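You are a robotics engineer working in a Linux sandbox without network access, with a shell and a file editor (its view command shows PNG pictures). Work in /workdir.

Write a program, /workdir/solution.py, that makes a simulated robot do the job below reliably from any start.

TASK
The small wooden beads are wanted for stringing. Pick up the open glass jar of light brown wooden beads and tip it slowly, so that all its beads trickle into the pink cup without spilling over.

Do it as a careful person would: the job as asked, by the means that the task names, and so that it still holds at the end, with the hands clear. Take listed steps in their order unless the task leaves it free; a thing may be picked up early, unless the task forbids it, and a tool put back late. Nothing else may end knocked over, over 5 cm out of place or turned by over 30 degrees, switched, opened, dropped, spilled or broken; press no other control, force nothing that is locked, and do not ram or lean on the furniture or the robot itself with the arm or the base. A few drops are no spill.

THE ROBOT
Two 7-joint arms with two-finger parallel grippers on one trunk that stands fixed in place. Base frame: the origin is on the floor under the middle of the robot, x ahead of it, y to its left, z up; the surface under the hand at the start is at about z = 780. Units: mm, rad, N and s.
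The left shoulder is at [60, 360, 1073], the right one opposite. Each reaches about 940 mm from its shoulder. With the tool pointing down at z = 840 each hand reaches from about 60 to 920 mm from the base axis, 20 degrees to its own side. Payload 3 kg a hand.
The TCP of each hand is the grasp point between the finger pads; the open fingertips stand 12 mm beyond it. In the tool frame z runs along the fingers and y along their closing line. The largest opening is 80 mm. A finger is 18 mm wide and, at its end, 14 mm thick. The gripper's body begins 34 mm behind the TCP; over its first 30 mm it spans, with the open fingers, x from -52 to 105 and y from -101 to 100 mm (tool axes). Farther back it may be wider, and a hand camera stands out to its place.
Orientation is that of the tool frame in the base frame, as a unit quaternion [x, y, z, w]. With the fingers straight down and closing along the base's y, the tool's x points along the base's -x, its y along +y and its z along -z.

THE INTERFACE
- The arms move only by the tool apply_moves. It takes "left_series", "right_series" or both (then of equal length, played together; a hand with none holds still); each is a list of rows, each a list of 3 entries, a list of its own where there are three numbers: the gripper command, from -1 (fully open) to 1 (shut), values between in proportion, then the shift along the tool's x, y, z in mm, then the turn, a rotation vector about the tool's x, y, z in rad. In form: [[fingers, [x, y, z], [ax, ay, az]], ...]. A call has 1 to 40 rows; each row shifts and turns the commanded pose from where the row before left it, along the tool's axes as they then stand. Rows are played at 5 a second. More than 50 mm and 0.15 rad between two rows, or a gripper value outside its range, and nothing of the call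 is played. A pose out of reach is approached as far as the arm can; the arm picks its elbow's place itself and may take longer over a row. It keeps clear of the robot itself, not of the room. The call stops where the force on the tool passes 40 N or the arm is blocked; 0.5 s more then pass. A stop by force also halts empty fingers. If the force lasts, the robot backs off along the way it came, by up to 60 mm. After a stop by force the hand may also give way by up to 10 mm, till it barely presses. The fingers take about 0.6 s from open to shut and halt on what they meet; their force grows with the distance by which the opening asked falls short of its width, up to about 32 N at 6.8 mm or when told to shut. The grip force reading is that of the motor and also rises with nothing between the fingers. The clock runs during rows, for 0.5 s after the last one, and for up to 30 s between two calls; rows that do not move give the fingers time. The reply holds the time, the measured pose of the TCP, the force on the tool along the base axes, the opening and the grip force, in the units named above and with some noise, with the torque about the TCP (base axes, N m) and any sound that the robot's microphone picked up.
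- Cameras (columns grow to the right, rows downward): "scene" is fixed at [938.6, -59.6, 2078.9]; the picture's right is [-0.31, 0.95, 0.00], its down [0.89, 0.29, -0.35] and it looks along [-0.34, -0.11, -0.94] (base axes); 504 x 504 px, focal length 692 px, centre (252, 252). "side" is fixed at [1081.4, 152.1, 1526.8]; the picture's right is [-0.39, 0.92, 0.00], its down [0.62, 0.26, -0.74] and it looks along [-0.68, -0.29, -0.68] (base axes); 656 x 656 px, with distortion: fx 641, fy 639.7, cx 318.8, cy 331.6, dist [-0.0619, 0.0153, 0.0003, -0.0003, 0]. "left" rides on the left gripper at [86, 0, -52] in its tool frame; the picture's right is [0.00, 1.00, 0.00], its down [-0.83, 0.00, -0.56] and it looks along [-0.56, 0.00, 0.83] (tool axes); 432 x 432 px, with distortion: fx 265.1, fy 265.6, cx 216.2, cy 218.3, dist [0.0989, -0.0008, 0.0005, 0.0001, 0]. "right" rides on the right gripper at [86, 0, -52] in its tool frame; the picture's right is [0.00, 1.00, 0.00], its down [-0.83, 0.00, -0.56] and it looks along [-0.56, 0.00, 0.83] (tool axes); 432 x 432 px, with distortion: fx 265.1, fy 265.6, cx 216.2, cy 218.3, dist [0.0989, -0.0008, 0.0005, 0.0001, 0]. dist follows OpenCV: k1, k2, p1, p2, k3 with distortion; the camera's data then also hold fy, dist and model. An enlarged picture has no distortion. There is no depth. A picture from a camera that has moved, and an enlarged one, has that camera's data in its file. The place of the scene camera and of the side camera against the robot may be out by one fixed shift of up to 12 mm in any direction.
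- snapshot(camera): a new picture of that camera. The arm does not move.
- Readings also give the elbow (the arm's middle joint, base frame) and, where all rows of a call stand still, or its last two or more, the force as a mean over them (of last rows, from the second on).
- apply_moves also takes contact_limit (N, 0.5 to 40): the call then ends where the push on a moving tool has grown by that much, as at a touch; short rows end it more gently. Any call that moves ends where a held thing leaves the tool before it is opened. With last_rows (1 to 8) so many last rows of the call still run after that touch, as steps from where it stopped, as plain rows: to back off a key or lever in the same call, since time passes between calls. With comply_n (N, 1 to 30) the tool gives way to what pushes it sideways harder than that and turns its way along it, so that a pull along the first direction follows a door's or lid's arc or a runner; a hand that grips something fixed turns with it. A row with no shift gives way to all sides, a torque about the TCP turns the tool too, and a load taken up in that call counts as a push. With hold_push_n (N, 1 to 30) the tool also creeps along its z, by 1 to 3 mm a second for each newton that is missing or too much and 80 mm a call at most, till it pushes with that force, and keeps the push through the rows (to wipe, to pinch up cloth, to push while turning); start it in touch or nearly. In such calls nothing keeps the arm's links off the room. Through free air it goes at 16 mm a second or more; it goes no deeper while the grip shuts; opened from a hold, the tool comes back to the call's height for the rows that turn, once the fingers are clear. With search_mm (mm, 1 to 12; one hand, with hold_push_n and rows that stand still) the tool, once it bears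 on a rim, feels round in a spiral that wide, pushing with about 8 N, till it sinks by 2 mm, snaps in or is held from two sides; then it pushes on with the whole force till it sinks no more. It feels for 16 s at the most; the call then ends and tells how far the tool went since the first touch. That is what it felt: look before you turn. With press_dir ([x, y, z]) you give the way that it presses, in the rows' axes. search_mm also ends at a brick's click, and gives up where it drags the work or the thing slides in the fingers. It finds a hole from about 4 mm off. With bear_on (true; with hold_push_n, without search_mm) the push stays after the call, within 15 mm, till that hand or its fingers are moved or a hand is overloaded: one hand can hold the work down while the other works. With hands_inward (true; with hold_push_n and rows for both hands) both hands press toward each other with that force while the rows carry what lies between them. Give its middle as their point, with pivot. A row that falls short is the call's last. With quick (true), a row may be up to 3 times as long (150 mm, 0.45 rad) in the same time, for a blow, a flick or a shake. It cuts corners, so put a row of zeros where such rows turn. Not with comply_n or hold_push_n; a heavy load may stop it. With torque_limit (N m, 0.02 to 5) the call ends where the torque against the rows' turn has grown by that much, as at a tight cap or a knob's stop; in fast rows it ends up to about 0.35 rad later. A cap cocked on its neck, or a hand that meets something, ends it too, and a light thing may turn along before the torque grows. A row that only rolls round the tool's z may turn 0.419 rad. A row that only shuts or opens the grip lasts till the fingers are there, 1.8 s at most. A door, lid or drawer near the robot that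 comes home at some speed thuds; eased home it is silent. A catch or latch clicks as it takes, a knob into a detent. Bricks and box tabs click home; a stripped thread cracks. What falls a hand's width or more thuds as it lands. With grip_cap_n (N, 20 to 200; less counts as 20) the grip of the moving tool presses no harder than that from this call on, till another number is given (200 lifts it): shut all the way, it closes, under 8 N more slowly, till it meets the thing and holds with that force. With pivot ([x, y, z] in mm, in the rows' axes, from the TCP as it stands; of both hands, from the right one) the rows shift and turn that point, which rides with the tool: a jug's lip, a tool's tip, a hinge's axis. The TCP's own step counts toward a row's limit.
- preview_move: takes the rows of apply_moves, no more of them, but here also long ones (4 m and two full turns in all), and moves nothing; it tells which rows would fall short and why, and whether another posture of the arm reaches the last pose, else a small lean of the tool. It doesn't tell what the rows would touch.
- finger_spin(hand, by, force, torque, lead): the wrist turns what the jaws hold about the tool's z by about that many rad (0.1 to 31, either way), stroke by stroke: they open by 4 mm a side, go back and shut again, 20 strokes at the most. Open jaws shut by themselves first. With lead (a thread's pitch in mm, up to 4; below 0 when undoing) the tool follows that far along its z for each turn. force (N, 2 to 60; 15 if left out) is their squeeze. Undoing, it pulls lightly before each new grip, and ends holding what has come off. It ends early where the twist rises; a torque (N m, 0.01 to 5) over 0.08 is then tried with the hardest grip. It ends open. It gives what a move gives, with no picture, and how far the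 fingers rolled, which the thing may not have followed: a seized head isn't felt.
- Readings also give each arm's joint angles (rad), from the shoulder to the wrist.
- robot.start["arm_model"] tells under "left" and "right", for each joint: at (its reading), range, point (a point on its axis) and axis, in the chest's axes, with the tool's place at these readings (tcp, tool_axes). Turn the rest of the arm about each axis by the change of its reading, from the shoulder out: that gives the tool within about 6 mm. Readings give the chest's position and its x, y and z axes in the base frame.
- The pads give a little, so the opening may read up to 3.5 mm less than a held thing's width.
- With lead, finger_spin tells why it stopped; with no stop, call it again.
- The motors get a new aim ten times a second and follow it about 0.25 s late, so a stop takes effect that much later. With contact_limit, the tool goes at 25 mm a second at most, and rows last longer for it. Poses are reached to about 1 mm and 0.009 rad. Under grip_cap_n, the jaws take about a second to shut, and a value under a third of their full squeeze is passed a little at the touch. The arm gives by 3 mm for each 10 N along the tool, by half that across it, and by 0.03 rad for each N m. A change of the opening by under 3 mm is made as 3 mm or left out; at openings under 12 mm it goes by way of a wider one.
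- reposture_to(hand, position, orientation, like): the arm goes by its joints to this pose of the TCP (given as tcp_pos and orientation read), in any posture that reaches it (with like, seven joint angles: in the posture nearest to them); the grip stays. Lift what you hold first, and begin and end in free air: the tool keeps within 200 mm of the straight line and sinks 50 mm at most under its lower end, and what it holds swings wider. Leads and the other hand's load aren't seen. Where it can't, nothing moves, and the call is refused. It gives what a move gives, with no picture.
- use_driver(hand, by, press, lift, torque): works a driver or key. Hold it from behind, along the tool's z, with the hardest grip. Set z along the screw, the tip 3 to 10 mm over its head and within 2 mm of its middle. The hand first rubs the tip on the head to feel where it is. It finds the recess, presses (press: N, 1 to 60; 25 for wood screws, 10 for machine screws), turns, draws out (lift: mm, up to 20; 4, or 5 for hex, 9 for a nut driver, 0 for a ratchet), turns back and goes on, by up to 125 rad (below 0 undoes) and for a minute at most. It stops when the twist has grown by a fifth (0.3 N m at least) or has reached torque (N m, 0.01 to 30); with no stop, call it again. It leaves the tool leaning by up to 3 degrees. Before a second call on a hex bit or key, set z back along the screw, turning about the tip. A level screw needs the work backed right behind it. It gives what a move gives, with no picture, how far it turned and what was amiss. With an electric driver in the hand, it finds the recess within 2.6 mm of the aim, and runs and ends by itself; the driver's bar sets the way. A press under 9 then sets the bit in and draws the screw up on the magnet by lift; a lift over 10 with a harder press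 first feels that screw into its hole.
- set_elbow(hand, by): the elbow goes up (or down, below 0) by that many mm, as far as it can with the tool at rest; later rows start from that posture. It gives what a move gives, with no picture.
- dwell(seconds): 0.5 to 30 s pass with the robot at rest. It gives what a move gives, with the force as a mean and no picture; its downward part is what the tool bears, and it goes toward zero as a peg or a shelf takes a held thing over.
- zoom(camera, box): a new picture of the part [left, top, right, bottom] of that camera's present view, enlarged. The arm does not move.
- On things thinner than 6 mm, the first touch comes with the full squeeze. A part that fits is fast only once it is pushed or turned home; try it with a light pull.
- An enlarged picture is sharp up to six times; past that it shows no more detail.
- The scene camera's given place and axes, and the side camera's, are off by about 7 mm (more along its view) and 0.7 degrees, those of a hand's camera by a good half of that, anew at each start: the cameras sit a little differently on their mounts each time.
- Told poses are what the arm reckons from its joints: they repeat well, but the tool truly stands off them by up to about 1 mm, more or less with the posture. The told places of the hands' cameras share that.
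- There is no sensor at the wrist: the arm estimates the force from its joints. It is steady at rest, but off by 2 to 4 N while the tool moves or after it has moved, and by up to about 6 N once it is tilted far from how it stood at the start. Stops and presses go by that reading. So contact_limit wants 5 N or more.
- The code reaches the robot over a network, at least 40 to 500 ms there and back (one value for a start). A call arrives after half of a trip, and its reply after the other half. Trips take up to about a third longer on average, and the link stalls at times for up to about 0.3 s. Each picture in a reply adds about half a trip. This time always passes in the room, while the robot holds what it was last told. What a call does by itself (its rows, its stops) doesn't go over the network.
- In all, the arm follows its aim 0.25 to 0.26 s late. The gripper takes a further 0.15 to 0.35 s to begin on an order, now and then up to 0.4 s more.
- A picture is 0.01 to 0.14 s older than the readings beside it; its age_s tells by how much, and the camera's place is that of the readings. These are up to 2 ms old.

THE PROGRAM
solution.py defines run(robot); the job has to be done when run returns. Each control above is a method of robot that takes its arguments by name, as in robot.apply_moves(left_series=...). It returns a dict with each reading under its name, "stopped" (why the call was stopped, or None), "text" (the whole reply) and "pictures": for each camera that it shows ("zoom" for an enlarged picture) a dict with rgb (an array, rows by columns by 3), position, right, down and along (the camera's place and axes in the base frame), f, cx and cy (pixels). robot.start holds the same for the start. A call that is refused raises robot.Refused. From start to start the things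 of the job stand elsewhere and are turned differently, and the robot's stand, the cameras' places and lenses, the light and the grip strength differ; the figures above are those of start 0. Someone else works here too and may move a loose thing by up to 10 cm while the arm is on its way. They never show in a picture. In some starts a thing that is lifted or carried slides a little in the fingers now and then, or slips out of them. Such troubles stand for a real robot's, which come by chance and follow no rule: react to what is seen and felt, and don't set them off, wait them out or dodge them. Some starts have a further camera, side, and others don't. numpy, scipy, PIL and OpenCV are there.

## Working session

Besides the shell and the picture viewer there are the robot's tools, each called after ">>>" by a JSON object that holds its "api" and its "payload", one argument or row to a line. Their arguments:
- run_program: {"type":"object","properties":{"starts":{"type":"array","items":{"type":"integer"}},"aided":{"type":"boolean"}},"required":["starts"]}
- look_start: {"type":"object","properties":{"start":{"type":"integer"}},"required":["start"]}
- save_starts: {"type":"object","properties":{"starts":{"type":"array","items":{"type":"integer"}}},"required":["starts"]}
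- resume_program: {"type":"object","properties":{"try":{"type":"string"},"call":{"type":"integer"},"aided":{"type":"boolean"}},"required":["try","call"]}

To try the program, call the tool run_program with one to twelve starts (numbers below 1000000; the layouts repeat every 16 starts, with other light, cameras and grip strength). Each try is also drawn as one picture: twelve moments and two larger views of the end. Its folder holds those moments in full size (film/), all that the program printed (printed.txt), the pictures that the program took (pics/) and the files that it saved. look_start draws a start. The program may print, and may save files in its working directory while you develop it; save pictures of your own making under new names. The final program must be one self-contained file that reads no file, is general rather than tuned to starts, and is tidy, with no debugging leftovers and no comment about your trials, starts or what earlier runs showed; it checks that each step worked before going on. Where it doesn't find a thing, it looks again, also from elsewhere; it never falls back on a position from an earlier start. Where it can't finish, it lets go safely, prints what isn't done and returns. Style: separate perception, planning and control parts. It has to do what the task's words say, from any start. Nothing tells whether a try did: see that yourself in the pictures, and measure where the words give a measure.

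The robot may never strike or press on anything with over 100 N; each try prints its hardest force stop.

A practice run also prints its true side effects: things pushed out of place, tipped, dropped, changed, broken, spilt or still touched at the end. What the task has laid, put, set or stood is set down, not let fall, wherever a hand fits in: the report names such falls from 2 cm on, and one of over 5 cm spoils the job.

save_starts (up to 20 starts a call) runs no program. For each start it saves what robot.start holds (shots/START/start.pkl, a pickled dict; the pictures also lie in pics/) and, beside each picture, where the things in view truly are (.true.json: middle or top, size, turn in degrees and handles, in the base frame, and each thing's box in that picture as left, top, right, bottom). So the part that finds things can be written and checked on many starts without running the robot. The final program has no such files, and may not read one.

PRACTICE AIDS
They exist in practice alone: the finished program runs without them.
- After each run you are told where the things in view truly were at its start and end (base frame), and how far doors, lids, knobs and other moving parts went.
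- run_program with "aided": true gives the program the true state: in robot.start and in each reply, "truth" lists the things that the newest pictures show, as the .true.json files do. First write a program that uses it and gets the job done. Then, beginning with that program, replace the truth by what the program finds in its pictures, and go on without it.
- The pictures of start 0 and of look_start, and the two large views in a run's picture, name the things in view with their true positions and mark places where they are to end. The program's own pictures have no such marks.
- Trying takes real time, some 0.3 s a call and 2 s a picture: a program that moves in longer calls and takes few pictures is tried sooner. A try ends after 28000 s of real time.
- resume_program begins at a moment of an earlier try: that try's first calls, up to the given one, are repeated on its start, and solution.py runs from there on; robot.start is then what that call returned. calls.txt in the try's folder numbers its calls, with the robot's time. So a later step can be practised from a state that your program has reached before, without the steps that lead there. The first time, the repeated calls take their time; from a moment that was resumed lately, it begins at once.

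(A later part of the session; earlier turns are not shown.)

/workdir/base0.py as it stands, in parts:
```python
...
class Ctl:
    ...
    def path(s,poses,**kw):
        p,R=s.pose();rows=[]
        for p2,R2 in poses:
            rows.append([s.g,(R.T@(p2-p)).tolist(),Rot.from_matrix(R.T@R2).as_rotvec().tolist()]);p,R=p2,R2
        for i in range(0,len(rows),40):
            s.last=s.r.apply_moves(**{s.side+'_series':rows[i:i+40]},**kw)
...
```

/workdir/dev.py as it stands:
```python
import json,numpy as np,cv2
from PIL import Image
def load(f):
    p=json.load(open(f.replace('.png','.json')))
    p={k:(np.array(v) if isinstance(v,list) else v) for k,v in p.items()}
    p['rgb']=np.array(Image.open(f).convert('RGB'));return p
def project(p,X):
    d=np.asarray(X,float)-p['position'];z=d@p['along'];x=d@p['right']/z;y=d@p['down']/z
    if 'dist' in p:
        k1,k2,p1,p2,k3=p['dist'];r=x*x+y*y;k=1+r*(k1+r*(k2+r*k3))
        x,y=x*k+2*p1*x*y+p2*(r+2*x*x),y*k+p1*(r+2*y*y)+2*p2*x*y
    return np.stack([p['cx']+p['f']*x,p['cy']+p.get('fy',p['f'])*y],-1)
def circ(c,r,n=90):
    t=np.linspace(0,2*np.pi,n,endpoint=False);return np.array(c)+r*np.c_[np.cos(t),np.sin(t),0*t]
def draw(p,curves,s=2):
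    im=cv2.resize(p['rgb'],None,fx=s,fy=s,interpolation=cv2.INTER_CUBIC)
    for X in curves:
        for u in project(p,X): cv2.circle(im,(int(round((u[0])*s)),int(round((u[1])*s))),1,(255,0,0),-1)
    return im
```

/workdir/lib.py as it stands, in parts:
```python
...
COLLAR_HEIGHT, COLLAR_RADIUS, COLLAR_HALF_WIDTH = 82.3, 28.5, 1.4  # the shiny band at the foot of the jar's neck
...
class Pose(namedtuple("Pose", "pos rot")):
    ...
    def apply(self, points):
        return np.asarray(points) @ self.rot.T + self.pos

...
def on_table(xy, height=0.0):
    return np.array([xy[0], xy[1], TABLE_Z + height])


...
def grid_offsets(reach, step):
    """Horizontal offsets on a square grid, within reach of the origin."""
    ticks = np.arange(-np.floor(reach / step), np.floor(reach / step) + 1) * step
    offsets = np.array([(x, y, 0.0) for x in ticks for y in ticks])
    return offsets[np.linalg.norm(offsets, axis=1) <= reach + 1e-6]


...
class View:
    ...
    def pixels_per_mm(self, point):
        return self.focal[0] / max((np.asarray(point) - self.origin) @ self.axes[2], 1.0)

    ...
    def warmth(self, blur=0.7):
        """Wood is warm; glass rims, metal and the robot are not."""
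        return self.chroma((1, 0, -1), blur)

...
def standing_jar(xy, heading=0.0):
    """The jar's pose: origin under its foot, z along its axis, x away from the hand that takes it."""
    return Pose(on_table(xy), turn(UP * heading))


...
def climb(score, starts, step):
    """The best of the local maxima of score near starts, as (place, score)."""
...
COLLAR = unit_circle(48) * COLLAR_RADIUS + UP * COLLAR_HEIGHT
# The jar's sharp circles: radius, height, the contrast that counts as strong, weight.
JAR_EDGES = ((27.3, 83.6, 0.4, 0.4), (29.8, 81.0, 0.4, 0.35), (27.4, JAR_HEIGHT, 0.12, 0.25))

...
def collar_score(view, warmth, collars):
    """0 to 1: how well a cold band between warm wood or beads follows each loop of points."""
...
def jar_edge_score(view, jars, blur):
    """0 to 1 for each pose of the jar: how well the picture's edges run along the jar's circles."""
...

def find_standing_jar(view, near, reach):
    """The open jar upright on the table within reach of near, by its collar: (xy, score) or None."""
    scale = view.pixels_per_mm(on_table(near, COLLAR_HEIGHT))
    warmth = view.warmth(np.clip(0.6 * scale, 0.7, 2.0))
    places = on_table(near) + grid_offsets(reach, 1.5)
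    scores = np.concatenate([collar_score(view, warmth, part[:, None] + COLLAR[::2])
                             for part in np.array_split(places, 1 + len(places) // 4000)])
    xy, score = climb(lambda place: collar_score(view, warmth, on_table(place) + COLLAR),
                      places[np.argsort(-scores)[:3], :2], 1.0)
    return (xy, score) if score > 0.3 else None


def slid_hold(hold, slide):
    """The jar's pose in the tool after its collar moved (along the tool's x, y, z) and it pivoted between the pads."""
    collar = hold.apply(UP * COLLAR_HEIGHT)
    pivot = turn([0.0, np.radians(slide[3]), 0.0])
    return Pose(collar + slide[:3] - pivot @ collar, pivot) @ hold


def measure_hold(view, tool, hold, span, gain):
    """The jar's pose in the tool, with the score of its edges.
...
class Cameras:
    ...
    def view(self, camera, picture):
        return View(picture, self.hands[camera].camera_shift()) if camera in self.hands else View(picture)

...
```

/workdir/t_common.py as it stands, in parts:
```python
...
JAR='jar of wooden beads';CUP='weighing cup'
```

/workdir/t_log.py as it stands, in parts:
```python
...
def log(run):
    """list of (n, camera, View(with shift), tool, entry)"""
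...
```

```bash
cd /workdir && cat z_dev.py t_log.py sm.sh build.sh mont.py; cat /tmp/r5.py; ls runs runs/008_start16 runs/008_start16/pics | head -120
```

```text
# ---- development hooks ----
import json as _json, time as _time, traceback as _tb
np.set_printoptions(precision=1, suppress=True, linewidth=200)
_state = {"truth": {}, "n": 0, "log": []}
_JAR, _CUP = "jar of wooden beads", "weighing cup"


class _Spy:
    def __init__(s, robot):
        s._r = robot; s.start = robot.start; s.Refused = robot.Refused
        s._truth(robot.start)

    def _truth(s, r):
        for o in r.get("truth", []) or []:
            old = _state["truth"].get(o["name"])
            if old and o["name"] != "lid" and not o["name"].endswith(("bead", "cord")) and (o["name"] != _JAR or _state.get("last", s.start)["left_gripper_width"] > 77) and np.linalg.norm(np.array(old["centre"]) - o["centre"]) > 2:
                print("   !! moved", o["name"], old["centre"], o["centre"])
            _state["truth"][o["name"]] = o

    def __getattr__(s, name):
        f = getattr(s._r, name)
        def call(**kw):
            r = f(**kw); _state["n"] += 1
            s._truth(r)
            extra = [x for x in r["text"].split("\n") if x and not x.startswith(("stopped", "left", "right", "chest", "clock", "truth"))]
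            if name in ("snapshot", "zoom"):
                _state["log"].append(dict(n=_state["n"], name=name, camera=kw["camera"], truth=r.get("truth"), **{k: np.asarray(v).tolist() for k, v in _state.get("last", s.start).items() if k.startswith(("left_", "right_"))}))
            else:
                _state["last"] = r
                print(f"#{_state['n']} {name} t={r['clock']} stop={str(r['stopped'])[:60]} L={r['left_tcp_pos']} F={r['left_ft_force']} w={r['left_gripper_width']} g={r['left_grip_force']} q={r['left_joint angles']}", str(extra)[:300] if extra else "")
            return r
        return call


def _true(name):
    o = _state["truth"].get(name)
    return None if o is None else np.array(o["centre"])


def _wrap(name, show):
    f = globals()[name]
    def g(*a, **k):
        t = _time.process_time(); r = f(*a, **k)
        print(f"   [{_state['n']}] {name}:", show(r, *a), f"({_time.process_time() - t:.1f}s)")
        return r
    globals()[name] = g


def _err(xy, name):
    t = _true(name)
    return "" if t is None else f"err {xy - t[:2]}"


def _showhold(r, view, tool, hold, *a):
    jar = tool @ r[0]; rel = r[0] @ planned_hold().inverse(); t = _true(_JAR)
    return f"score {r[1]:.2f} slide {rel.pos} pivot {np.degrees(turn_vector(rel.rot))[1]:.1f} tilt {np.degrees(np.arccos(jar.rot[2,2])):.1f}" + ("" if t is None else f" true tilt {_state['truth'][_JAR].get('tilt')} err(tool) {(jar.apply(UP*49)-t)@tool.rot}")


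_wrap("find_cup", lambda r, *a: r and f"{r[0]} share {r[1]:.2f} {_err(r[0], _CUP)}")
_wrap("find_standing_jar", lambda r, v, near, reach: f"reach {reach} " + (f"{r[0]} score {r[1]:.2f} {_err(r[0], _JAR)}" if r else "None"))
_wrap("measure_camera_shift", lambda r, *a: f"{r[0]} score {r[1]:.2f}")
_wrap("measure_hold", _showhold)
_wrap("beads_left", lambda r, *a: f"{r:.0f}")


def _wrapm(cls, name):
    f = getattr(cls, name)
    def g(*a, **k):
        t = _time.process_time(); r = f(*a, **k)
        print(f"   plan {name}:", r.pos if isinstance(r, Pose) else np.degrees(r[:3]).round().tolist() + [r[3]] if isinstance(r, Pour) else np.degrees(r[0]).round(), f"({_time.process_time() - t:.1f}s)")
        return r
    setattr(cls, name, g)


for _n in ("grasp", "pour", "place"):
    _wrapm(Planner, _n)
_run = run


def run(robot):
    try:
        _run(_Spy(robot))
    except Exception:
        print(_tb.format_exc())
    print("END")
    _json.dump(_state["log"], open("log.json", "w"))
from t_common import *
import re
def log(run):
    """list of (n, camera, View(with shift), tool, entry)"""
    d=glob.glob(f'/workdir/runs/{run}*')[0]
    L=json.load(open(d+'/log.json'));files=sorted(f for f in glob.glob(d+'/pics/*.png') if not os.path.basename(f).startswith('000'))
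    assert len(L)==len(files),(len(L),len(files))
    sh=[np.array([float(x) for x in m.split()]) for m in re.findall(r'measure_camera_shift: \[(.*?)\]',open(d+'/printed.txt').read())]
    shift={'left':np.median([sh[0]]+sh[3:],axis=0),'right':np.median(sh[1:3],axis=0)}
    out=[]
    for l,f in zip(L,files):
        c=l['camera'];t=tool(l,c) if c in shift else None
        v=View(load(f),t.rot@shift[c]) if t else View(load(f))
        T={o['name']:o for o in (l['truth'] or [])}
        out.append(dict(n=l['n'],cam=c,view=v,tool=t,file=f,T=T,raw=l,kind=l['name']))
    return out
def overlay(v,curves,s=3,box=None,cols=None):
    im=cv2.resize(v.rgb.astype(np.uint8),None,fx=s,fy=s,interpolation=cv2.INTER_CUBIC)
    for k,X in enumerate(curves):
        for u in (v.project(X)+0.5)*s-0.5: cv2.circle(im,(int(round(u[0])),int(round(u[1]))),1,[(255,0,0),(0,160,0),(0,0,255),(255,0,255)][k%4],-1)
    if box: im=im[box[1]*s:box[3]*s,box[0]*s:box[2]*s]
    return im
#!/bin/bash
for d in runs/$1_*; do echo "== $d"; grep -E 'merit|plan (grasp|pour)|slipped|beads_left|left the tool|Not done|cleared|Error|sound|thud|!! moved|standing_jar.*None' $d/printed.txt | sed -e 's/np.float64//' -e 's/ q=.*\]//' | cut -c1-170 | tr '\n' ';' | sed 's/  */ /g'; echo; grep measure_hold $d/printed.txt | tail -1 | cut -c1-130; done
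#!/bin/bash
cd /workdir; cat src/[a-y]_*.py > lib.py
if [ "$1" = dev ]; then cat lib.py z_dev.py > solution.py; elif [ "$1" = final ]; then cp lib.py solution.py; fi
python -c "import ast;ast.parse(open('lib.py').read())"
import sys,numpy as np,cv2
from PIL import Image
out,cols,size=sys.argv[1],int(sys.argv[2]),int(sys.argv[3])
ims=[]
for f in sys.argv[4:]:
    im=np.array(Image.open(f).convert('RGB'))
    s=size/max(im.shape[:2])
    im=cv2.resize(im,None,fx=s,fy=s,interpolation=cv2.INTER_AREA if s<1 else cv2.INTER_CUBIC)
    c=np.zeros((size,size,3),np.uint8); c[:im.shape[0],:im.shape[1]]=im[:size,:size]
    cv2.putText(c,'/'.join(f.split('/')[-3:]).replace('pics/','').replace('.png',''),(3,12),0,0.42,(255,0,0),1)
    ims.append(c)
while len(ims)%cols: ims.append(np.zeros_like(ims[0]))
Image.fromarray(np.vstack([np.hstack(ims[i:i+cols]) for i in range(0,len(ims),cols)])).save(out)
import sys,time; sys.path.insert(0,"/workdir")
from t_log import *
from multiprocessing import Pool
def one(run):
  hold=None;out=''
  for e in log(run):
    if e['cam']!='left' or JAR not in e['T'] or e['raw']['left_gripper_width']>77: continue
    T=e['T'][JAR];t=np.array(T['centre']);v=e['view'];tl=e['tool']
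    if hold is None: h,s=measure_hold(v,tl,planned_hold(),3.0,0.0)
    else: h,s=measure_hold(v,tl,hold,7.5,0.07)
    j=tl@h;err=(j.apply(UP*49)-t)@tl.rot
    out+=f" {'*' if h is not hold else ''}{T['tilt']}:{s:.2f}/{np.degrees(np.arccos(j.rot[2,2]))-T['tilt']:.0f}/{np.linalg.norm(err):.0f}"
    hold=h
  return run+out
if __name__=='__main__':
  for r in Pool(2).map(one,sys.argv[1:]): print(r)
runs:
002_start0
003_start9
004_start9
006_start1
006_start2
007_start0
007_start1
007_start2
007_start3
007_start4
007_start5
008_start10
008_start11
008_start12
008_start13
008_start14
008_start15
008_start16
008_start17
008_start6
008_start7
008_start8
008_start9

runs/008_start16:
calls.txt
film
film.png
log.json
pics
printed.txt
solution.py

runs/008_start16/pics:
000_left.json
000_left.png
000_right.json
000_right.png
000_scene.json
000_scene.png
000_side.json
000_side.png
002_right.json
002_right.png
003_scene.json
003_scene.png
004_side.json
004_side.png
005_right.json
005_right.png
006_scene.json
006_scene.png
007_zoom.json
007_zoom.png
010_left.json
010_left.png
011_right.json
011_right.png
013_left.json
013_left.png
014_right.json
014_right.png
017_left.json
017_left.png
019_right.json
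019_right.png
020_left.json
020_left.png
023_left.json
023_left.png
024_right.json
024_right.png
026_left.json
026_left.png
027_right.json
027_right.png
030_left.json
030_left.png
032_right.json
032_right.png
033_left.json
033_left.png
036_left.json
036_left.png
037_right.json
037_right.png
039_left.json
039_left.png
040_right.json
040_right.png
043_left.json
043_left.png
045_right.json
045_right.png
046_left.json
046_left.png
049_left.json
049_left.png
050_right.json
050_right.png
052_left.json
052_left.png
053_right.json
053_right.png
056_left.json
056_left.png
058_right.json
058_right.png
059_left.json
059_left.png
062_left.json
062_left.png
063_right.json
063_right.png
065_left.json
065_left.png
066_right.json
066_right.png
069_left.json
```

```bash
cd /workdir && head -50 runs/008_start16/printed.txt | cut -c1-200; python mont.py view/m1.png 3 600 runs/008_start16/pics/{010,013,017}_left.png; ./sm.sh 008
```

```text
   [0] measure_camera_shift: [ 0.2 -0.9 -0.8] score 0.80 (0.9s)
   [0] measure_camera_shift: [ 3.5 -7.2 -2.1] score 0.81 (0.7s)
#1 apply_moves t=3.7 stop=None L=[538.1, 114.0, 1175.6] F=[-0.8, 1.4, -1.4] w=80.0 g=0.0 q=[0.379, -0.08, 0.093, 1.892, 0.007, 1.328, 0.469] 
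   [2] measure_camera_shift: [ 3.7 -7.  -2.2] score 0.72 (0.8s)
   [5] find_cup: [ 538.4 -246.9] share 0.96 err [-2.6  4.1] (0.1s)
   [7] find_standing_jar: reach 55.0 [809.7 -98.3] score 0.70 err [ -8.3 -10.3] (0.1s)
   merit 4.18 (32, 16, np.float64(0.42))
   plan grasp: -51.0 (0.4s)
#8 reposture_to t=10.3 stop=None L=[680.9, 62.8, 1072.3] F=[3.6, 2.7, 2.5] w=80.0 g=0.0 q=[0.216, 0.216, 0.187, 2.026, 2.173, 0.576, 0.707] 
   [9] measure_camera_shift: [ 0.3 -1.2 -0.8] score 0.83 (0.7s)
   [9] find_standing_jar: reach 140.0 [816.9 -88.8] score 0.49 err [-1.1 -0.8] (0.3s)
   [10] find_cup: [ 538.3 -246.9] share 0.96 err [-2.7  4.1] (0.1s)
#11 apply_moves t=13.3 stop=None L=[714.0, 41.5, 941.5] F=[3.9, 3.1, 3.4] w=80.0 g=0.1 q=[0.237, 0.543, 0.162, 1.874, 2.325, 0.674, 0.454] 
   [12] measure_camera_shift: [ 0.2 -1.2 -0.8] score 0.83 (1.0s)
   [12] find_standing_jar: reach 140.0 [817.5 -88.9] score 0.41 err [-0.5 -0.9] (0.3s)
   [13] find_cup: [ 538.3 -246.8] share 1.00 err [-2.7  4.2] (0.1s)
#14 apply_moves t=16.3 stop=None L=[741.8, 4.7, 867.3] F=[3.3, 4.0, 2.6] w=80.0 g=0.1 q=[0.288, 0.791, 0.154, 1.653, 2.368, 0.67, 0.391] 
   [15] find_standing_jar: reach 140.0 None (0.3s)
#16 apply_moves t=19.7 stop=None L=[640.2, 135.7, 1071.8] F=[4.3, 2.7, 3.0] w=80.0 g=0.0 q=[0.11, 0.047, 0.164, 2.257, 2.089, 0.71, 0.731] 
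   [17] find_cup: [ 538.3 -247. ] share 0.96 err [-2.7  4. ] (0.1s)
   [18] find_standing_jar: reach 140.0 [816.9 -89.6] score 0.33 err [-1.1 -1.6] (0.3s)
   merit 4.89 (32, 28, np.float64(0.42))
   plan grasp: -51.0 (0.4s)
#19 reposture_to t=21.9 stop=None L=[686.6, 69.7, 1072.1] F=[1.2, 3.4, 2.4] w=80.0 g=0.1 q=[0.18, 0.225, 0.213, 2.016, 2.161, 0.572, 0.703] 
   [20] measure_camera_shift: [ 0.2 -1.1 -1.4] score 0.82 (0.7s)
   [20] find_standing_jar: reach 140.0 [817.3 -89.4] score 0.47 err [-0.7 -1.4] (0.3s)
   [21] find_cup: [ 538.4 -246.9] share 0.96 err [-2.6  4.1] (0.1s)
#22 apply_moves t=24.9 stop=None L=[711.8, 38.8, 942.7] F=[2.0, 2.0, 2.2] w=80.0 g=0.0 q=[0.248, 0.538, 0.159, 1.88, 2.351, 0.67, 0.447] 
   [23] measure_camera_shift: [ 0.2 -1.3 -1. ] score 0.81 (0.7s)
   [23] find_standing_jar: reach 140.0 [817.4 -89.8] score 0.42 err [-0.6 -1.8] (0.2s)
   [24] find_cup: [ 538.2 -246.7] share 1.00 err [-2.8  4.3] (0.1s)
#25 apply_moves t=27.5 stop=None L=[740.4, 4.7, 866.3] F=[3.0, 3.0, 3.1] w=80.0 g=0.0 q=[0.293, 0.787, 0.148, 1.66, 2.398, 0.672, 0.379] 
   [26] find_standing_jar: reach 140.0 None (0.3s)
#27 apply_moves t=30.8 stop=None L=[637.4, 130.8, 1071.5] F=[2.8, 1.5, 2.4] w=80.0 g=0.1 q=[0.127, 0.038, 0.164, 2.264, 2.133, 0.689, 0.709] 
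   [28] find_cup: [ 538.1 -246.9] share 0.96 err [-2.9  4.1] (0.1s)
   [29] find_standing_jar: reach 140.0 [816.9 -89.7] score 0.32 err [-1.1 -1.7] (0.3s)
   merit 4.89 (32, 28, np.float64(0.42))
   plan grasp: -51.0 (0.4s)
#30 reposture_to t=32.9 stop=None L=[686.9, 69.2, 1071.4] F=[0.3, 5.3, 3.6] w=80.0 g=0.0 q=[0.188, 0.227, 0.206, 2.016, 2.169, 0.572, 0.703] 
   [31] measure_camera_shift: [ 0.2 -1.6 -0.9] score 0.83 (0.7s)
   [31] find_standing_jar: reach 140.0 [816.9 -89.3] score 0.47 err [-1.1 -1.3] (0.3s)
   [32] find_cup: [ 538.2 -246.9] share 0.96 err [-2.8  4.1] (0.1s)
#33 apply_moves t=35.9 stop=None L=[711.4, 39.8, 942.8] F=[2.5, 3.0, 1.4] w=80.0 g=0.0 q=[0.223, 0.539, 0.185, 1.88, 2.347, 0.663, 0.436] 
   [34] measure_camera_shift: [ 0.4 -1.3 -1.1] score 0.82 (0.7s)
   [34] find_standing_jar: reach 140.0 [817.5 -89.6] score 0.41 err [-0.5 -1.6] (0.2s)
   [35] find_cup: [ 538.4 -246.8] share 1.00 err [-2.6  4.2] (0.1s)
#36 apply_moves t=38.4 stop=None L=[740.8, 4.5, 866.2] F=[2.1, 3.9, 1.9] w=80.0 g=0.0 q=[0.297, 0.789, 0.147, 1.658, 2.398, 0.672, 0.38] 
   [37] find_standing_jar: reach 140.0 None (0.2s)
#38 apply_moves t=41.7 stop=None L=[636.8, 129.8, 1072.8] F=[3.4, 2.4, 2.3] w=80.0 g=0.0 q=[0.131, 0.037, 0.162, 2.265, 2.135, 0.686, 0.71] 
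   [39] find_cup: [ 538.2 -247.1] share 0.96 err [-2.8  3.9] (0.1s)
== runs/008_start10
 merit 4.34 (32, 17, (0.44)); plan grasp: -61.0 (0.4s); merit 4.12 (20, 44, (0.09)); plan pour: [-110.0, -25.0, -35.0, 0.0] (4.2s); [54] beads_left: 0 (0.0s); merit 5.0 (30, 40, (0.55));
   [62] measure_hold: score 0.43 slide [ 0.4  0.4 -0.8] pivot 0.0 tilt 0.1 true tilt 0 err(tool) [0.5 1.  0.1] (1.6s)
== runs/008_start11
 merit 4.99 (23, 28, (0.75)); plan grasp: -71.0 (0.3s); merit 4.95 (20, 26, (0.52)); plan pour: [-117.0, -45.0, -60.0, 0.0] (3.8s); [53] beads_left: 0 (0.0s); merit 5.0 (31, 73, (0.84));
   [61] measure_hold: score 0.48 slide [-0.6  0.3  0.5] pivot -1.1 tilt 0.1 true tilt 1 err(tool) [-0.4  0.8  0. ] (0.8s)
== runs/008_start12
 merit 4.6 (32, 20, (0.85)); plan grasp: -64.0 (0.4s); merit 4.92 (19, 46, (0.49)); plan pour: [-107.0, -45.0, -85.0, 0.0] (3.7s); [54] beads_left: 0 (0.0s); merit 5.0 (32, 60, (0.8));
   [62] measure_hold: score 0.38 slide [-0.1  0.4 -0.5] pivot -0.5 tilt 0.1 true tilt 1 err(tool) [-0.5  0.6 -0.2] (1.0s)
== runs/008_start13
 merit 4.65 (32, 22, (0.46)); plan grasp: -47.0 (0.4s); merit 3.8 (20, 32, (0.12)); plan pour: [-108.0, -25.0, -10.0, 90.0] (11.7s); merit 4.27 (20, 29, (0.16)); plan pour: [-93.0, -25.0, -35.0, 0.0] (2.9s); [61] beads_left: 0 (0.0s); merit 3.01 (35, 1, (0.49));#66 apply_moves t=138.5 stop=stopped in row 9 (left hand): the held thing left the tool; L=[713.6, 39.2, 895.1] F=[0.7, 2.3, 0.7] w=21.8 g=0.1 ;The jar slipped out of the fingers; looking for it.; merit 3.08 (32, 2, (0.62)); plan grasp: -58.0 (0.4s); merit 5.0 (30, 80, (0.51));
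   [92] measure_hold: score 0.44 slide [-0.7 -0.1 -0.9] pivot -0.8 tilt 0.2 true tilt 1 err(tool) [-0.1 -0.1 -0.5] (1.8s)
== runs/008_start14
 merit 3.83 (32, 11, (0.95)); plan grasp: -85.0 (0.4s); merit 4.02 (15, 22, (0.32)); plan pour: [-77.0, -55.0, -85.0, 45.0] (8.5s); [54] beads_left: 0 (0.0s); merit 5.0 (31, 25, (0.89));
   [62] measure_hold: score 0.49 slide [0.2 1.  0.2] pivot -0.2 tilt 0.4 true tilt 0 err(tool) [-0.1  0.9 -1.2] (0.9s)
== runs/008_start15
 merit 4.78 (32, 23, (0.96)); plan grasp: -87.0 (0.5s); merit 4.49 (20, 22, (0.43)); plan pour: [-125.0, -45.0, -60.0, 45.0] (7.8s); [54] beads_left: 0 (0.0s); merit 4.95 (36, 24, (0.7));
   [62] measure_hold: score 0.46 slide [2.7 0.8 0.4] pivot 6.5 tilt 0.1 true tilt 2 err(tool) [ 0.2  1.1 -2.1] (0.9s)
== runs/008_start16
 merit 4.18 (32, 16, (0.42)); plan grasp: -51.0 (0.4s); [15] find_standing_jar: reach 140.0 None (0.3s); merit 4.89 (32, 28, (0.42)); plan grasp: -51.0 (0.4s); [26] find_standing_jar: reach 140.0 None (0.3s); merit 4.89 (32, 28, (0.42)); plan grasp: -51.0 (0.4s); [37] find_standing_jar: reach 140.0 None (0.2s); merit 4.89 (32, 28, (0.42)); plan grasp: -51.0 (0.4s); [48] find_standing_jar: reach 140.0 None (0.3s); merit 4.89 (32, 28, (0.42)); plan grasp: -51.0 (0.4s); [59] find_standing_jar: reach 140.0 None (0.3s); merit 4.89 (32, 28, (0.42)); plan grasp: -51.0 (0.4s); [70] find_standing_jar: reach 140.0 None (0.3s);Not done: the jar could not be taken.;
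== runs/008_start17
 merit 4.94 (32, 25, (0.59)); plan grasp: -44.0 (0.4s); merit 4.38 (20, 22, (0.27)); plan pour: [-88.0, -45.0, -85.0, 0.0] (3.4s); [53] beads_left: 0 (0.0s); merit 5.0 (32, 31, (0.59));
   [61] measure_hold: score 0.47 slide [ 0.6 -0.2 -0.3] pivot 0.3 tilt 0.3 true tilt 0 err(tool) [0.  0.3 0.4] (1.2s)
== runs/008_start6
 merit 2.54 (20, 0, (0.53)); plan grasp: -60.0 (0.3s); merit 3.87 (20, 21, (0.11)); plan pour: [-111.0, -25.0, -10.0, 0.0] (11.6s); [54] beads_left: 0 (0.0s); merit 4.61 (31, 20, (0.59));
   [62] measure_hold: score 0.52 slide [-0.6  1.  -1.3] pivot -1.4 tilt 0.3 true tilt 2 err(tool) [ 0.7  0.2 -0.7] (1.2s)
== runs/008_start7
 merit 4.15 (32, 15, (0.47)); plan grasp: -36.0 (0.4s); merit 4.92 (20, 31, (0.48)); plan pour: [-128.0, -45.0, -110.0, 0.0] (5.0s); [54] beads_left: 0 (0.0s); merit 5.0 (34, 33, (0.49));
   [62] measure_hold: score 0.35 slide [-0.8  0.  -2.2] pivot 3.4 tilt 0.2 true tilt 9 err(tool) [ 0.8  0.7 -6.4] (1.1s)
== runs/008_start8
 merit 4.99 (32, 80, (0.77)); plan grasp: -69.0 (0.4s); merit 4.93 (19, 50, (0.46)); plan pour: [-130.0, -45.0, -60.0, 0.0] (4.1s); [54] beads_left: 0 (0.0s); merit 5.0 (30, 52, (0.65));
   [62] measure_hold: score 0.48 slide [ 0.5  0.4 -1.7] pivot -0.2 tilt 0.4 true tilt 0 err(tool) [ 0.4  0.  -0.3] (1.0s)
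== runs/008_start9
 merit 4.89 (32, 25, (0.39)); plan grasp: -51.0 (0.4s); merit 3.51 (14, 19, (0.2)); plan pour: [-83.0, -55.0, -60.0, 45.0] (12.8s); [54] beads_left: 0 (0.0s); merit 4.76 (31, 22, (0.42));
   [62] measure_hold: score 0.42 slide [ 0.3  0.6 -0.7] pivot -0.9 tilt 0.2 true tilt 1 err(tool) [ 0.8  0.8 -1.4] (1.0s)
```

View /workdir/view/m1.png

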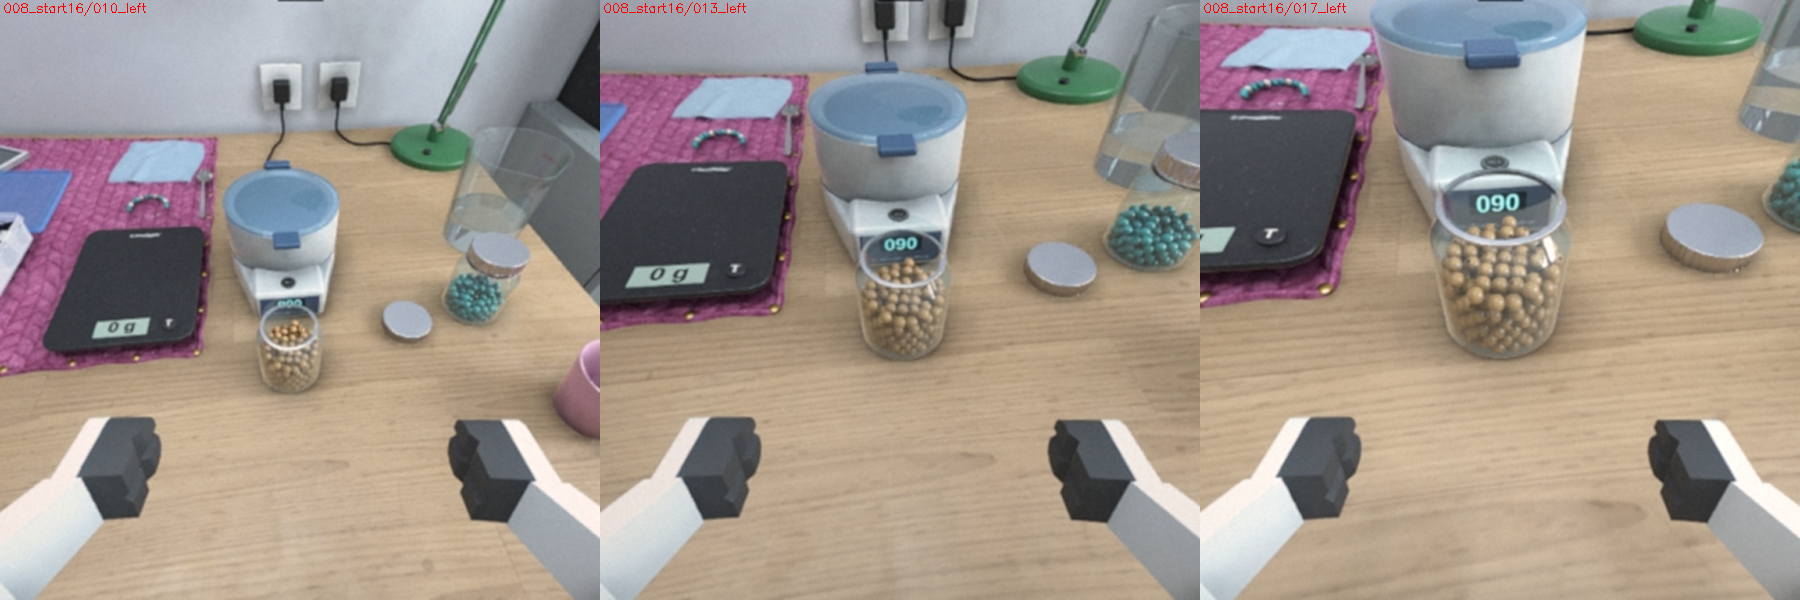

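```bash
cd /workdir && cat t_common.py; cat > /tmp/s1.py <<'E'
import sys,time,pickle; sys.path.insert(0,"/workdir")
from t_log import *
D=[]
for d in sorted(glob.glob('/workdir/runs/00[678]_*')):
    run=os.path.basename(d)
    try: L=log(run+'') if not run.endswith('start1') else None
    except Exception as e: print(run,e); continue
E
sed -i "s#d=glob.glob(f'/workdir/runs/{run}\*')\[0\]#d=f'/workdir/runs/{run}'#" t_log.py
cat > /tmp/s1.py <<'E'
import sys,time,pickle; sys.path.insert(0,"/workdir")
from t_log import *
from multiprocessing import Pool
def one(run):
    out=[]
    try: L=log(run)
    except Exception as e: return [f'{run} {e}']
    for e in L[:14]+L[-6:] if run=='008_start16' else L:
        if JAR not in e['T']: continue
        if not(e['kind']=='zoom' or e['cam']=='left' and e['raw']['left_gripper_width']>77): continue
        t=np.array(e['T'][JAR]['centre'])[:2]; v=e['view']
        scale=v.pixels_per_mm(on_table(t,COLLAR_HEIGHT)); w=v.warmth(np.clip(0.6*scale,0.7,2.0))
        P=on_table(t)+grid_offsets(140 if e['kind']!='zoom' else 60,2.0); dist=np.linalg.norm(P[:,:2]-t,axis=1)
        near=dist<(4 if e['kind']!='zoom' else 20)
        c=collar_score(v,w,P[:,None]+COLLAR[::2])
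        top=np.concatenate([np.where(near)[0],np.argsort(-c)[:400]])
        ed=np.zeros(len(P)); ed[top]=jar_edge_score(v,[standing_jar(p) for p in P[top]],float(np.clip(scale*0.7,1.0,2.5)))
        far=dist>(10 if e['kind']!='zoom' else 28)
        out.append(f"{run} {e['n']:3d} {e['kind']:8s} sc {scale:.1f} collar {c[near].max():.2f}/{c[far].max():.2f} edge {ed[near].max():.2f}/{ed[far].max():.2f} sum {(c+ed)[near].max():.2f}/{(c+ed)[far].max():.2f}")
    return out
if __name__=='__main__':
    runs=[os.path.basename(d) for d in sorted(glob.glob('/workdir/runs/00[78]_*'))]
    for r in Pool(3).map(one,runs): print('\n'.join(r))
E
nproc; time python /tmp/s1.py > /tmp/s1.out; wc -l /tmp/s1.out; sort -t' ' -k1,1 /tmp/s1.out | awk '{split($7,a,"/"); if (a[1]<0.55 || a[2]>0.3) print}' | head -90
```

```text
import pickle,json,glob,os,sys
sys.path.insert(0,'/workdir')
from lib import *
from dev import load
from PIL import Image
np.set_printoptions(precision=2,suppress=True,linewidth=170)
def shot(i):
    s=pickle.load(open(f'/workdir/shots/{i}/start.pkl','rb'))
    T={o['name']:np.array(o['centre']) for f in glob.glob(f'/workdir/shots/{i}/pics/*.true.json') for o in json.load(open(f))['things']}
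    return s,T
def tool(s,side='left'): return Pose(np.array(s[side+'_tcp_pos']),Rotation.from_quat(s[side+'_orientation']).as_matrix())
JAR='jar of wooden beads';CUP='weighing cup'
2
134 /tmp/s1.out
007_start0   9 snapshot sc 0.7 collar 0.50/0.27 edge 0.43/0.24 sum 0.93/0.51
007_start0  12 snapshot sc 1.0 collar 0.41/0.21 edge 0.49/0.22 sum 0.89/0.37
007_start0  15 snapshot sc 1.5 collar 0.33/0.22 edge 0.42/0.19 sum 0.73/0.37
007_start0  18 snapshot sc 2.1 collar 0.47/0.17 edge 0.43/0.21 sum 0.87/0.28
007_start0  21 snapshot sc 3.1 collar 0.38/0.17 edge 0.49/0.19 sum 0.86/0.31
007_start0  65 snapshot sc 0.7 collar 0.39/0.18 edge 0.37/0.23 sum 0.76/0.35
007_start1  21 snapshot sc 4.2 collar 0.43/0.15 edge 0.41/0.17 sum 0.83/0.28
007_start2   7 zoom     sc 2.3 collar 0.48/0.14 edge 0.46/0.18 sum 0.95/0.29
007_start3   7 zoom     sc 2.3 collar 0.52/0.15 edge 0.57/0.13 sum 1.08/0.25
007_start5   6 zoom     sc 2.3 collar 0.19/0.20 edge 0.41/0.23 sum 0.56/0.37
008_start10  21 snapshot sc 3.1 collar 0.54/0.16 edge 0.40/0.19 sum 0.87/0.29
008_start11   6 zoom     sc 2.3 collar 0.44/0.16 edge 0.57/0.22 sum 1.01/0.33
008_start11  20 snapshot sc 3.2 collar 0.44/0.19 edge 0.40/0.18 sum 0.83/0.29
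008_start12  21 snapshot sc 3.5 collar 0.54/0.22 edge 0.40/0.21 sum 0.94/0.31
008_start13  83 snapshot sc 3.6 collar 0.48/0.12 edge 0.41/0.20 sum 0.89/0.30
008_start14  21 snapshot sc 3.3 collar 0.53/0.19 edge 0.49/0.18 sum 1.03/0.29
008_start15   7 zoom     sc 2.3 collar 0.23/0.17 edge 0.40/0.19 sum 0.55/0.32
008_start15  21 snapshot sc 3.2 collar 0.52/0.16 edge 0.45/0.15 sum 0.90/0.27
008_start16   7 zoom     sc 2.3 collar 0.67/0.32 edge 0.56/0.23 sum 1.23/0.50
008_start16   9 snapshot sc 0.7 collar 0.42/0.16 edge 0.38/0.23 sum 0.78/0.32
008_start16  12 snapshot sc 1.0 collar 0.37/0.21 edge 0.43/0.20 sum 0.79/0.39
008_start16  15 snapshot sc 1.5 collar 0.24/0.20 edge 0.40/0.18 sum 0.64/0.35
008_start16  18 snapshot sc 0.6 collar 0.29/0.17 edge 0.33/0.24 sum 0.60/0.36
008_start16  20 snapshot sc 0.7 collar 0.43/0.18 edge 0.38/0.22 sum 0.78/0.35
008_start16  67 snapshot sc 1.0 collar 0.38/0.21 edge 0.42/0.21 sum 0.80/0.36
008_start16  70 snapshot sc 1.5 collar 0.25/0.20 edge 0.42/0.18 sum 0.66/0.32
008_start16  73 snapshot sc 0.6 collar 0.31/0.18 edge 0.33/0.24 sum 0.62/0.35
008_start17   6 zoom     sc 2.3 collar 0.49/0.14 edge 0.34/0.17 sum 0.83/0.31
008_start7   7 zoom     sc 2.3 collar 0.53/0.14 edge 0.44/0.16 sum 0.97/0.25
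008_start8   9 snapshot sc 0.7 collar 0.24/0.19 edge 0.26/0.23 sum 0.49/0.42
008_start8  21 snapshot sc 3.3 collar 0.53/0.16 edge 0.44/0.21 sum 0.98/0.33
008_start8  66 snapshot sc 0.7 collar 0.28/0.14 edge 0.30/0.22 sum 0.58/0.35
008_start9   7 zoom     sc 2.3 collar 0.51/0.14 edge 0.44/0.19 sum 0.96/0.30
real	0m22.202s
user	0m37.051s
sys	0m4.921s
```

```bash
cd /workdir && python - <<'E'
import re
s=open('src/d_ring.py').read()
old=s[s.index('def find_standing_jar'):s.index('def slid_hold')]
new='''def find_standing_jar(view, near, reach):
    """The open jar upright on the table within reach of near, by its collar and rim: (xy, score) or None."""
    scale = view.pixels_per_mm(on_table(near, COLLAR_HEIGHT))
    warmth = view.warmth(np.clip(0.6 * scale, 0.7, 2.0))
    blur = float(np.clip(0.7 * scale, 1.0, 2.0))

    def score(places):
        jars = [standing_jar(place) for place in places]
        collars = np.array([jar.apply(COLLAR) for jar in jars])
        return collar_score(view, warmth, collars) + jar_edge_score(view, jars, blur)

    places = on_table(near) + grid_offsets(reach, 1.5)
    rough = np.concatenate([collar_score(view, warmth, part[:, None] + COLLAR[::2])
                            for part in np.array_split(places, 1 + len(places) // 4000)])
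    places = places[np.argsort(-rough)[:600], :2]
    xy, best = climb(lambda place: score([place])[0], places[np.argsort(-score(places))[:3]], 1.0)
    return (xy, best) if best > JAR_SEEN else None


'''
s=s.replace(old,new).replace("JAR_EDGES = ((27.3","JAR_SEEN = 0.0\nJAR_EDGES = ((27.3")
open('src/d_ring.py','w').write(s)
E
./build.sh
cat > /tmp/s2.py <<'E'
import sys,time,pickle; sys.path.insert(0,"/workdir")
from t_log import *
import lib
from multiprocessing import Pool
def one(run):
    out=[]
    try: L=log(run)
    except Exception as e: return [f'{run} {e}']
    for e in L[:14]+L[-6:] if run=='008_start16' else L:
        if JAR not in e['T']: continue
        if not(e['kind']=='zoom' or e['cam']=='left' and e['raw']['left_gripper_width']>77): continue
        t=np.array(e['T'][JAR]['centre'])[:2]; v=e['view']
        g=grid_offsets
        lib.grid_offsets=g
        t0=time.time();xy,s=find_standing_jar(v,t+[3,4],140 if e['kind']!='zoom' else 55);dt=time.time()-t0
        def g2(r,st):
            o=g(r,st); return o[np.linalg.norm(o,axis=1)>45]
        lib.grid_offsets=g2
        xy2,s2=find_standing_jar(v,t,200 if e['kind']!='zoom' else 90)
        lib.grid_offsets=g
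        out.append((s,s2,np.linalg.norm(xy-t),f"{run} {e['n']:3d} {e['kind']:8s} score {s:.2f} err {xy-t}  false {s2:.2f} at {xy2-t} {dt:.1f}"))
    return out
if __name__=='__main__':
    runs=[os.path.basename(d) for d in sorted(glob.glob('/workdir/runs/00[78]_*'))]
    R=sum(Pool(2).map(one,runs),[])
    for r in sorted(R)[:14]: print(r[3])
    print()
    for r in sorted(R,key=lambda r:-r[1])[:8]: print(r[3])
    print()
    for r in sorted([r for r in R if 'zoom' not in r[3]],key=lambda r:-r[2])[:8]: print(r[3])
E
time python /tmp/s2.py
```

```text
008_start16  18 snapshot score 0.65 err [-0.9  -1.44]  false 0.37 at [-38.42  46.35] 0.5
008_start16  73 snapshot score 0.66 err [-0.89 -1.43]  false 0.35 at [-39.07  45.75] 0.5
008_start16  15 snapshot score 0.67 err [ 0.93 -2.12]  false 0.43 at [187.28  10.41] 0.5
008_start16  70 snapshot score 0.70 err [ 0.25 -1.34]  false 0.41 at [183.42  11.29] 0.5
007_start0  15 snapshot score 0.82 err [ 0.84 -1.52]  false 0.45 at [199.9    7.01] 0.5
007_start0  21 snapshot score 0.86 err [-0.15 -0.21]  false 0.30 at [188.25 -50.09] 0.5
008_start16  20 snapshot score 0.86 err [-0.88 -0.99]  false 0.30 at [ 27.61 -58.76] 0.5
008_start16   9 snapshot score 0.88 err [-1.08 -0.54]  false 0.31 at [ 54.18 -33.89] 0.5
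007_start0  65 snapshot score 0.88 err [2.77 0.72]  false 0.29 at [ 63.32 -32.91] 0.5
008_start16  12 snapshot score 0.89 err [-0.87 -0.69]  false 0.39 at [-36.86  40.35] 0.5
008_start16  67 snapshot score 0.90 err [-0.89 -1.19]  false 0.37 at [-37.65  39.5 ] 0.5
008_start17   6 zoom     score 0.92 err [3.45 6.2 ]  false 0.18 at [-21.05 -42.17] 0.4
007_start0  12 snapshot score 0.95 err [ 1.58 -0.54]  false 0.39 at [-34.28  40.77] 0.5
007_start0   9 snapshot score 0.96 err [2.46 0.16]  false 0.30 at [ 57.69 -33.14] 0.6

008_start11  65 snapshot score 1.09 err [-0.61 -0.27]  false 0.53 at [-135.64  -37.8 ] 0.5
008_start6  66 snapshot score 1.08 err [0.49 0.43]  false 0.52 at [-148.84  -55.33] 0.5
008_start13  71 snapshot score 1.02 err [-0.08  1.19]  false 0.51 at [ -84.58 -162.26] 0.5
008_start13  69 snapshot score 1.04 err [-0.22  0.94]  false 0.50 at [ -83.05 -161.93] 0.5
008_start7  15 snapshot score 1.34 err [-1.2  -0.06]  false 0.49 at [ -23.64 -162.96] 0.5
007_start2  18 snapshot score 1.33 err [0.22 0.45]  false 0.49 at [   6.31 -157.17] 0.6
008_start15  12 snapshot score 1.24 err [-0.03 -0.9 ]  false 0.48 at [-7.64 54.89] 0.5
008_start15  66 snapshot score 1.06 err [ 1.44 -0.27]  false 0.47 at [-118.73  -88.13] 0.5

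008_start8   9 snapshot score 1.03 err [ 4.62 -4.2 ]  false 0.33 at [138.   -80.08] 0.5
008_start8  66 snapshot score 1.02 err [ 4.36 -3.14]  false 0.32 at [140.99 -82.77] 0.5
008_start8  12 snapshot score 1.21 err [ 3.13 -3.26]  false 0.40 at [-17.91  46.71] 0.5
008_start14   9 snapshot score 1.12 err [-0.4 -3.1]  false 0.32 at [144.36 -98.86] 0.5
007_start5  11 snapshot score 1.30 err [-2.84 -0.7 ]  false 0.41 at [ 4.05 54.38] 0.5
008_start14  12 snapshot score 1.25 err [-1.04 -2.71]  false 0.44 at [-10.44  52.42] 0.6
007_start0  65 snapshot score 0.88 err [2.77 0.72]  false 0.29 at [ 63.32 -32.91] 0.5
008_start14  66 snapshot score 1.06 err [ 0.27 -2.82]  false 0.31 at [ 149.37 -107.97] 0.5
real	1m26.708s
user	2m44.947s
sys	0m1.920s
```

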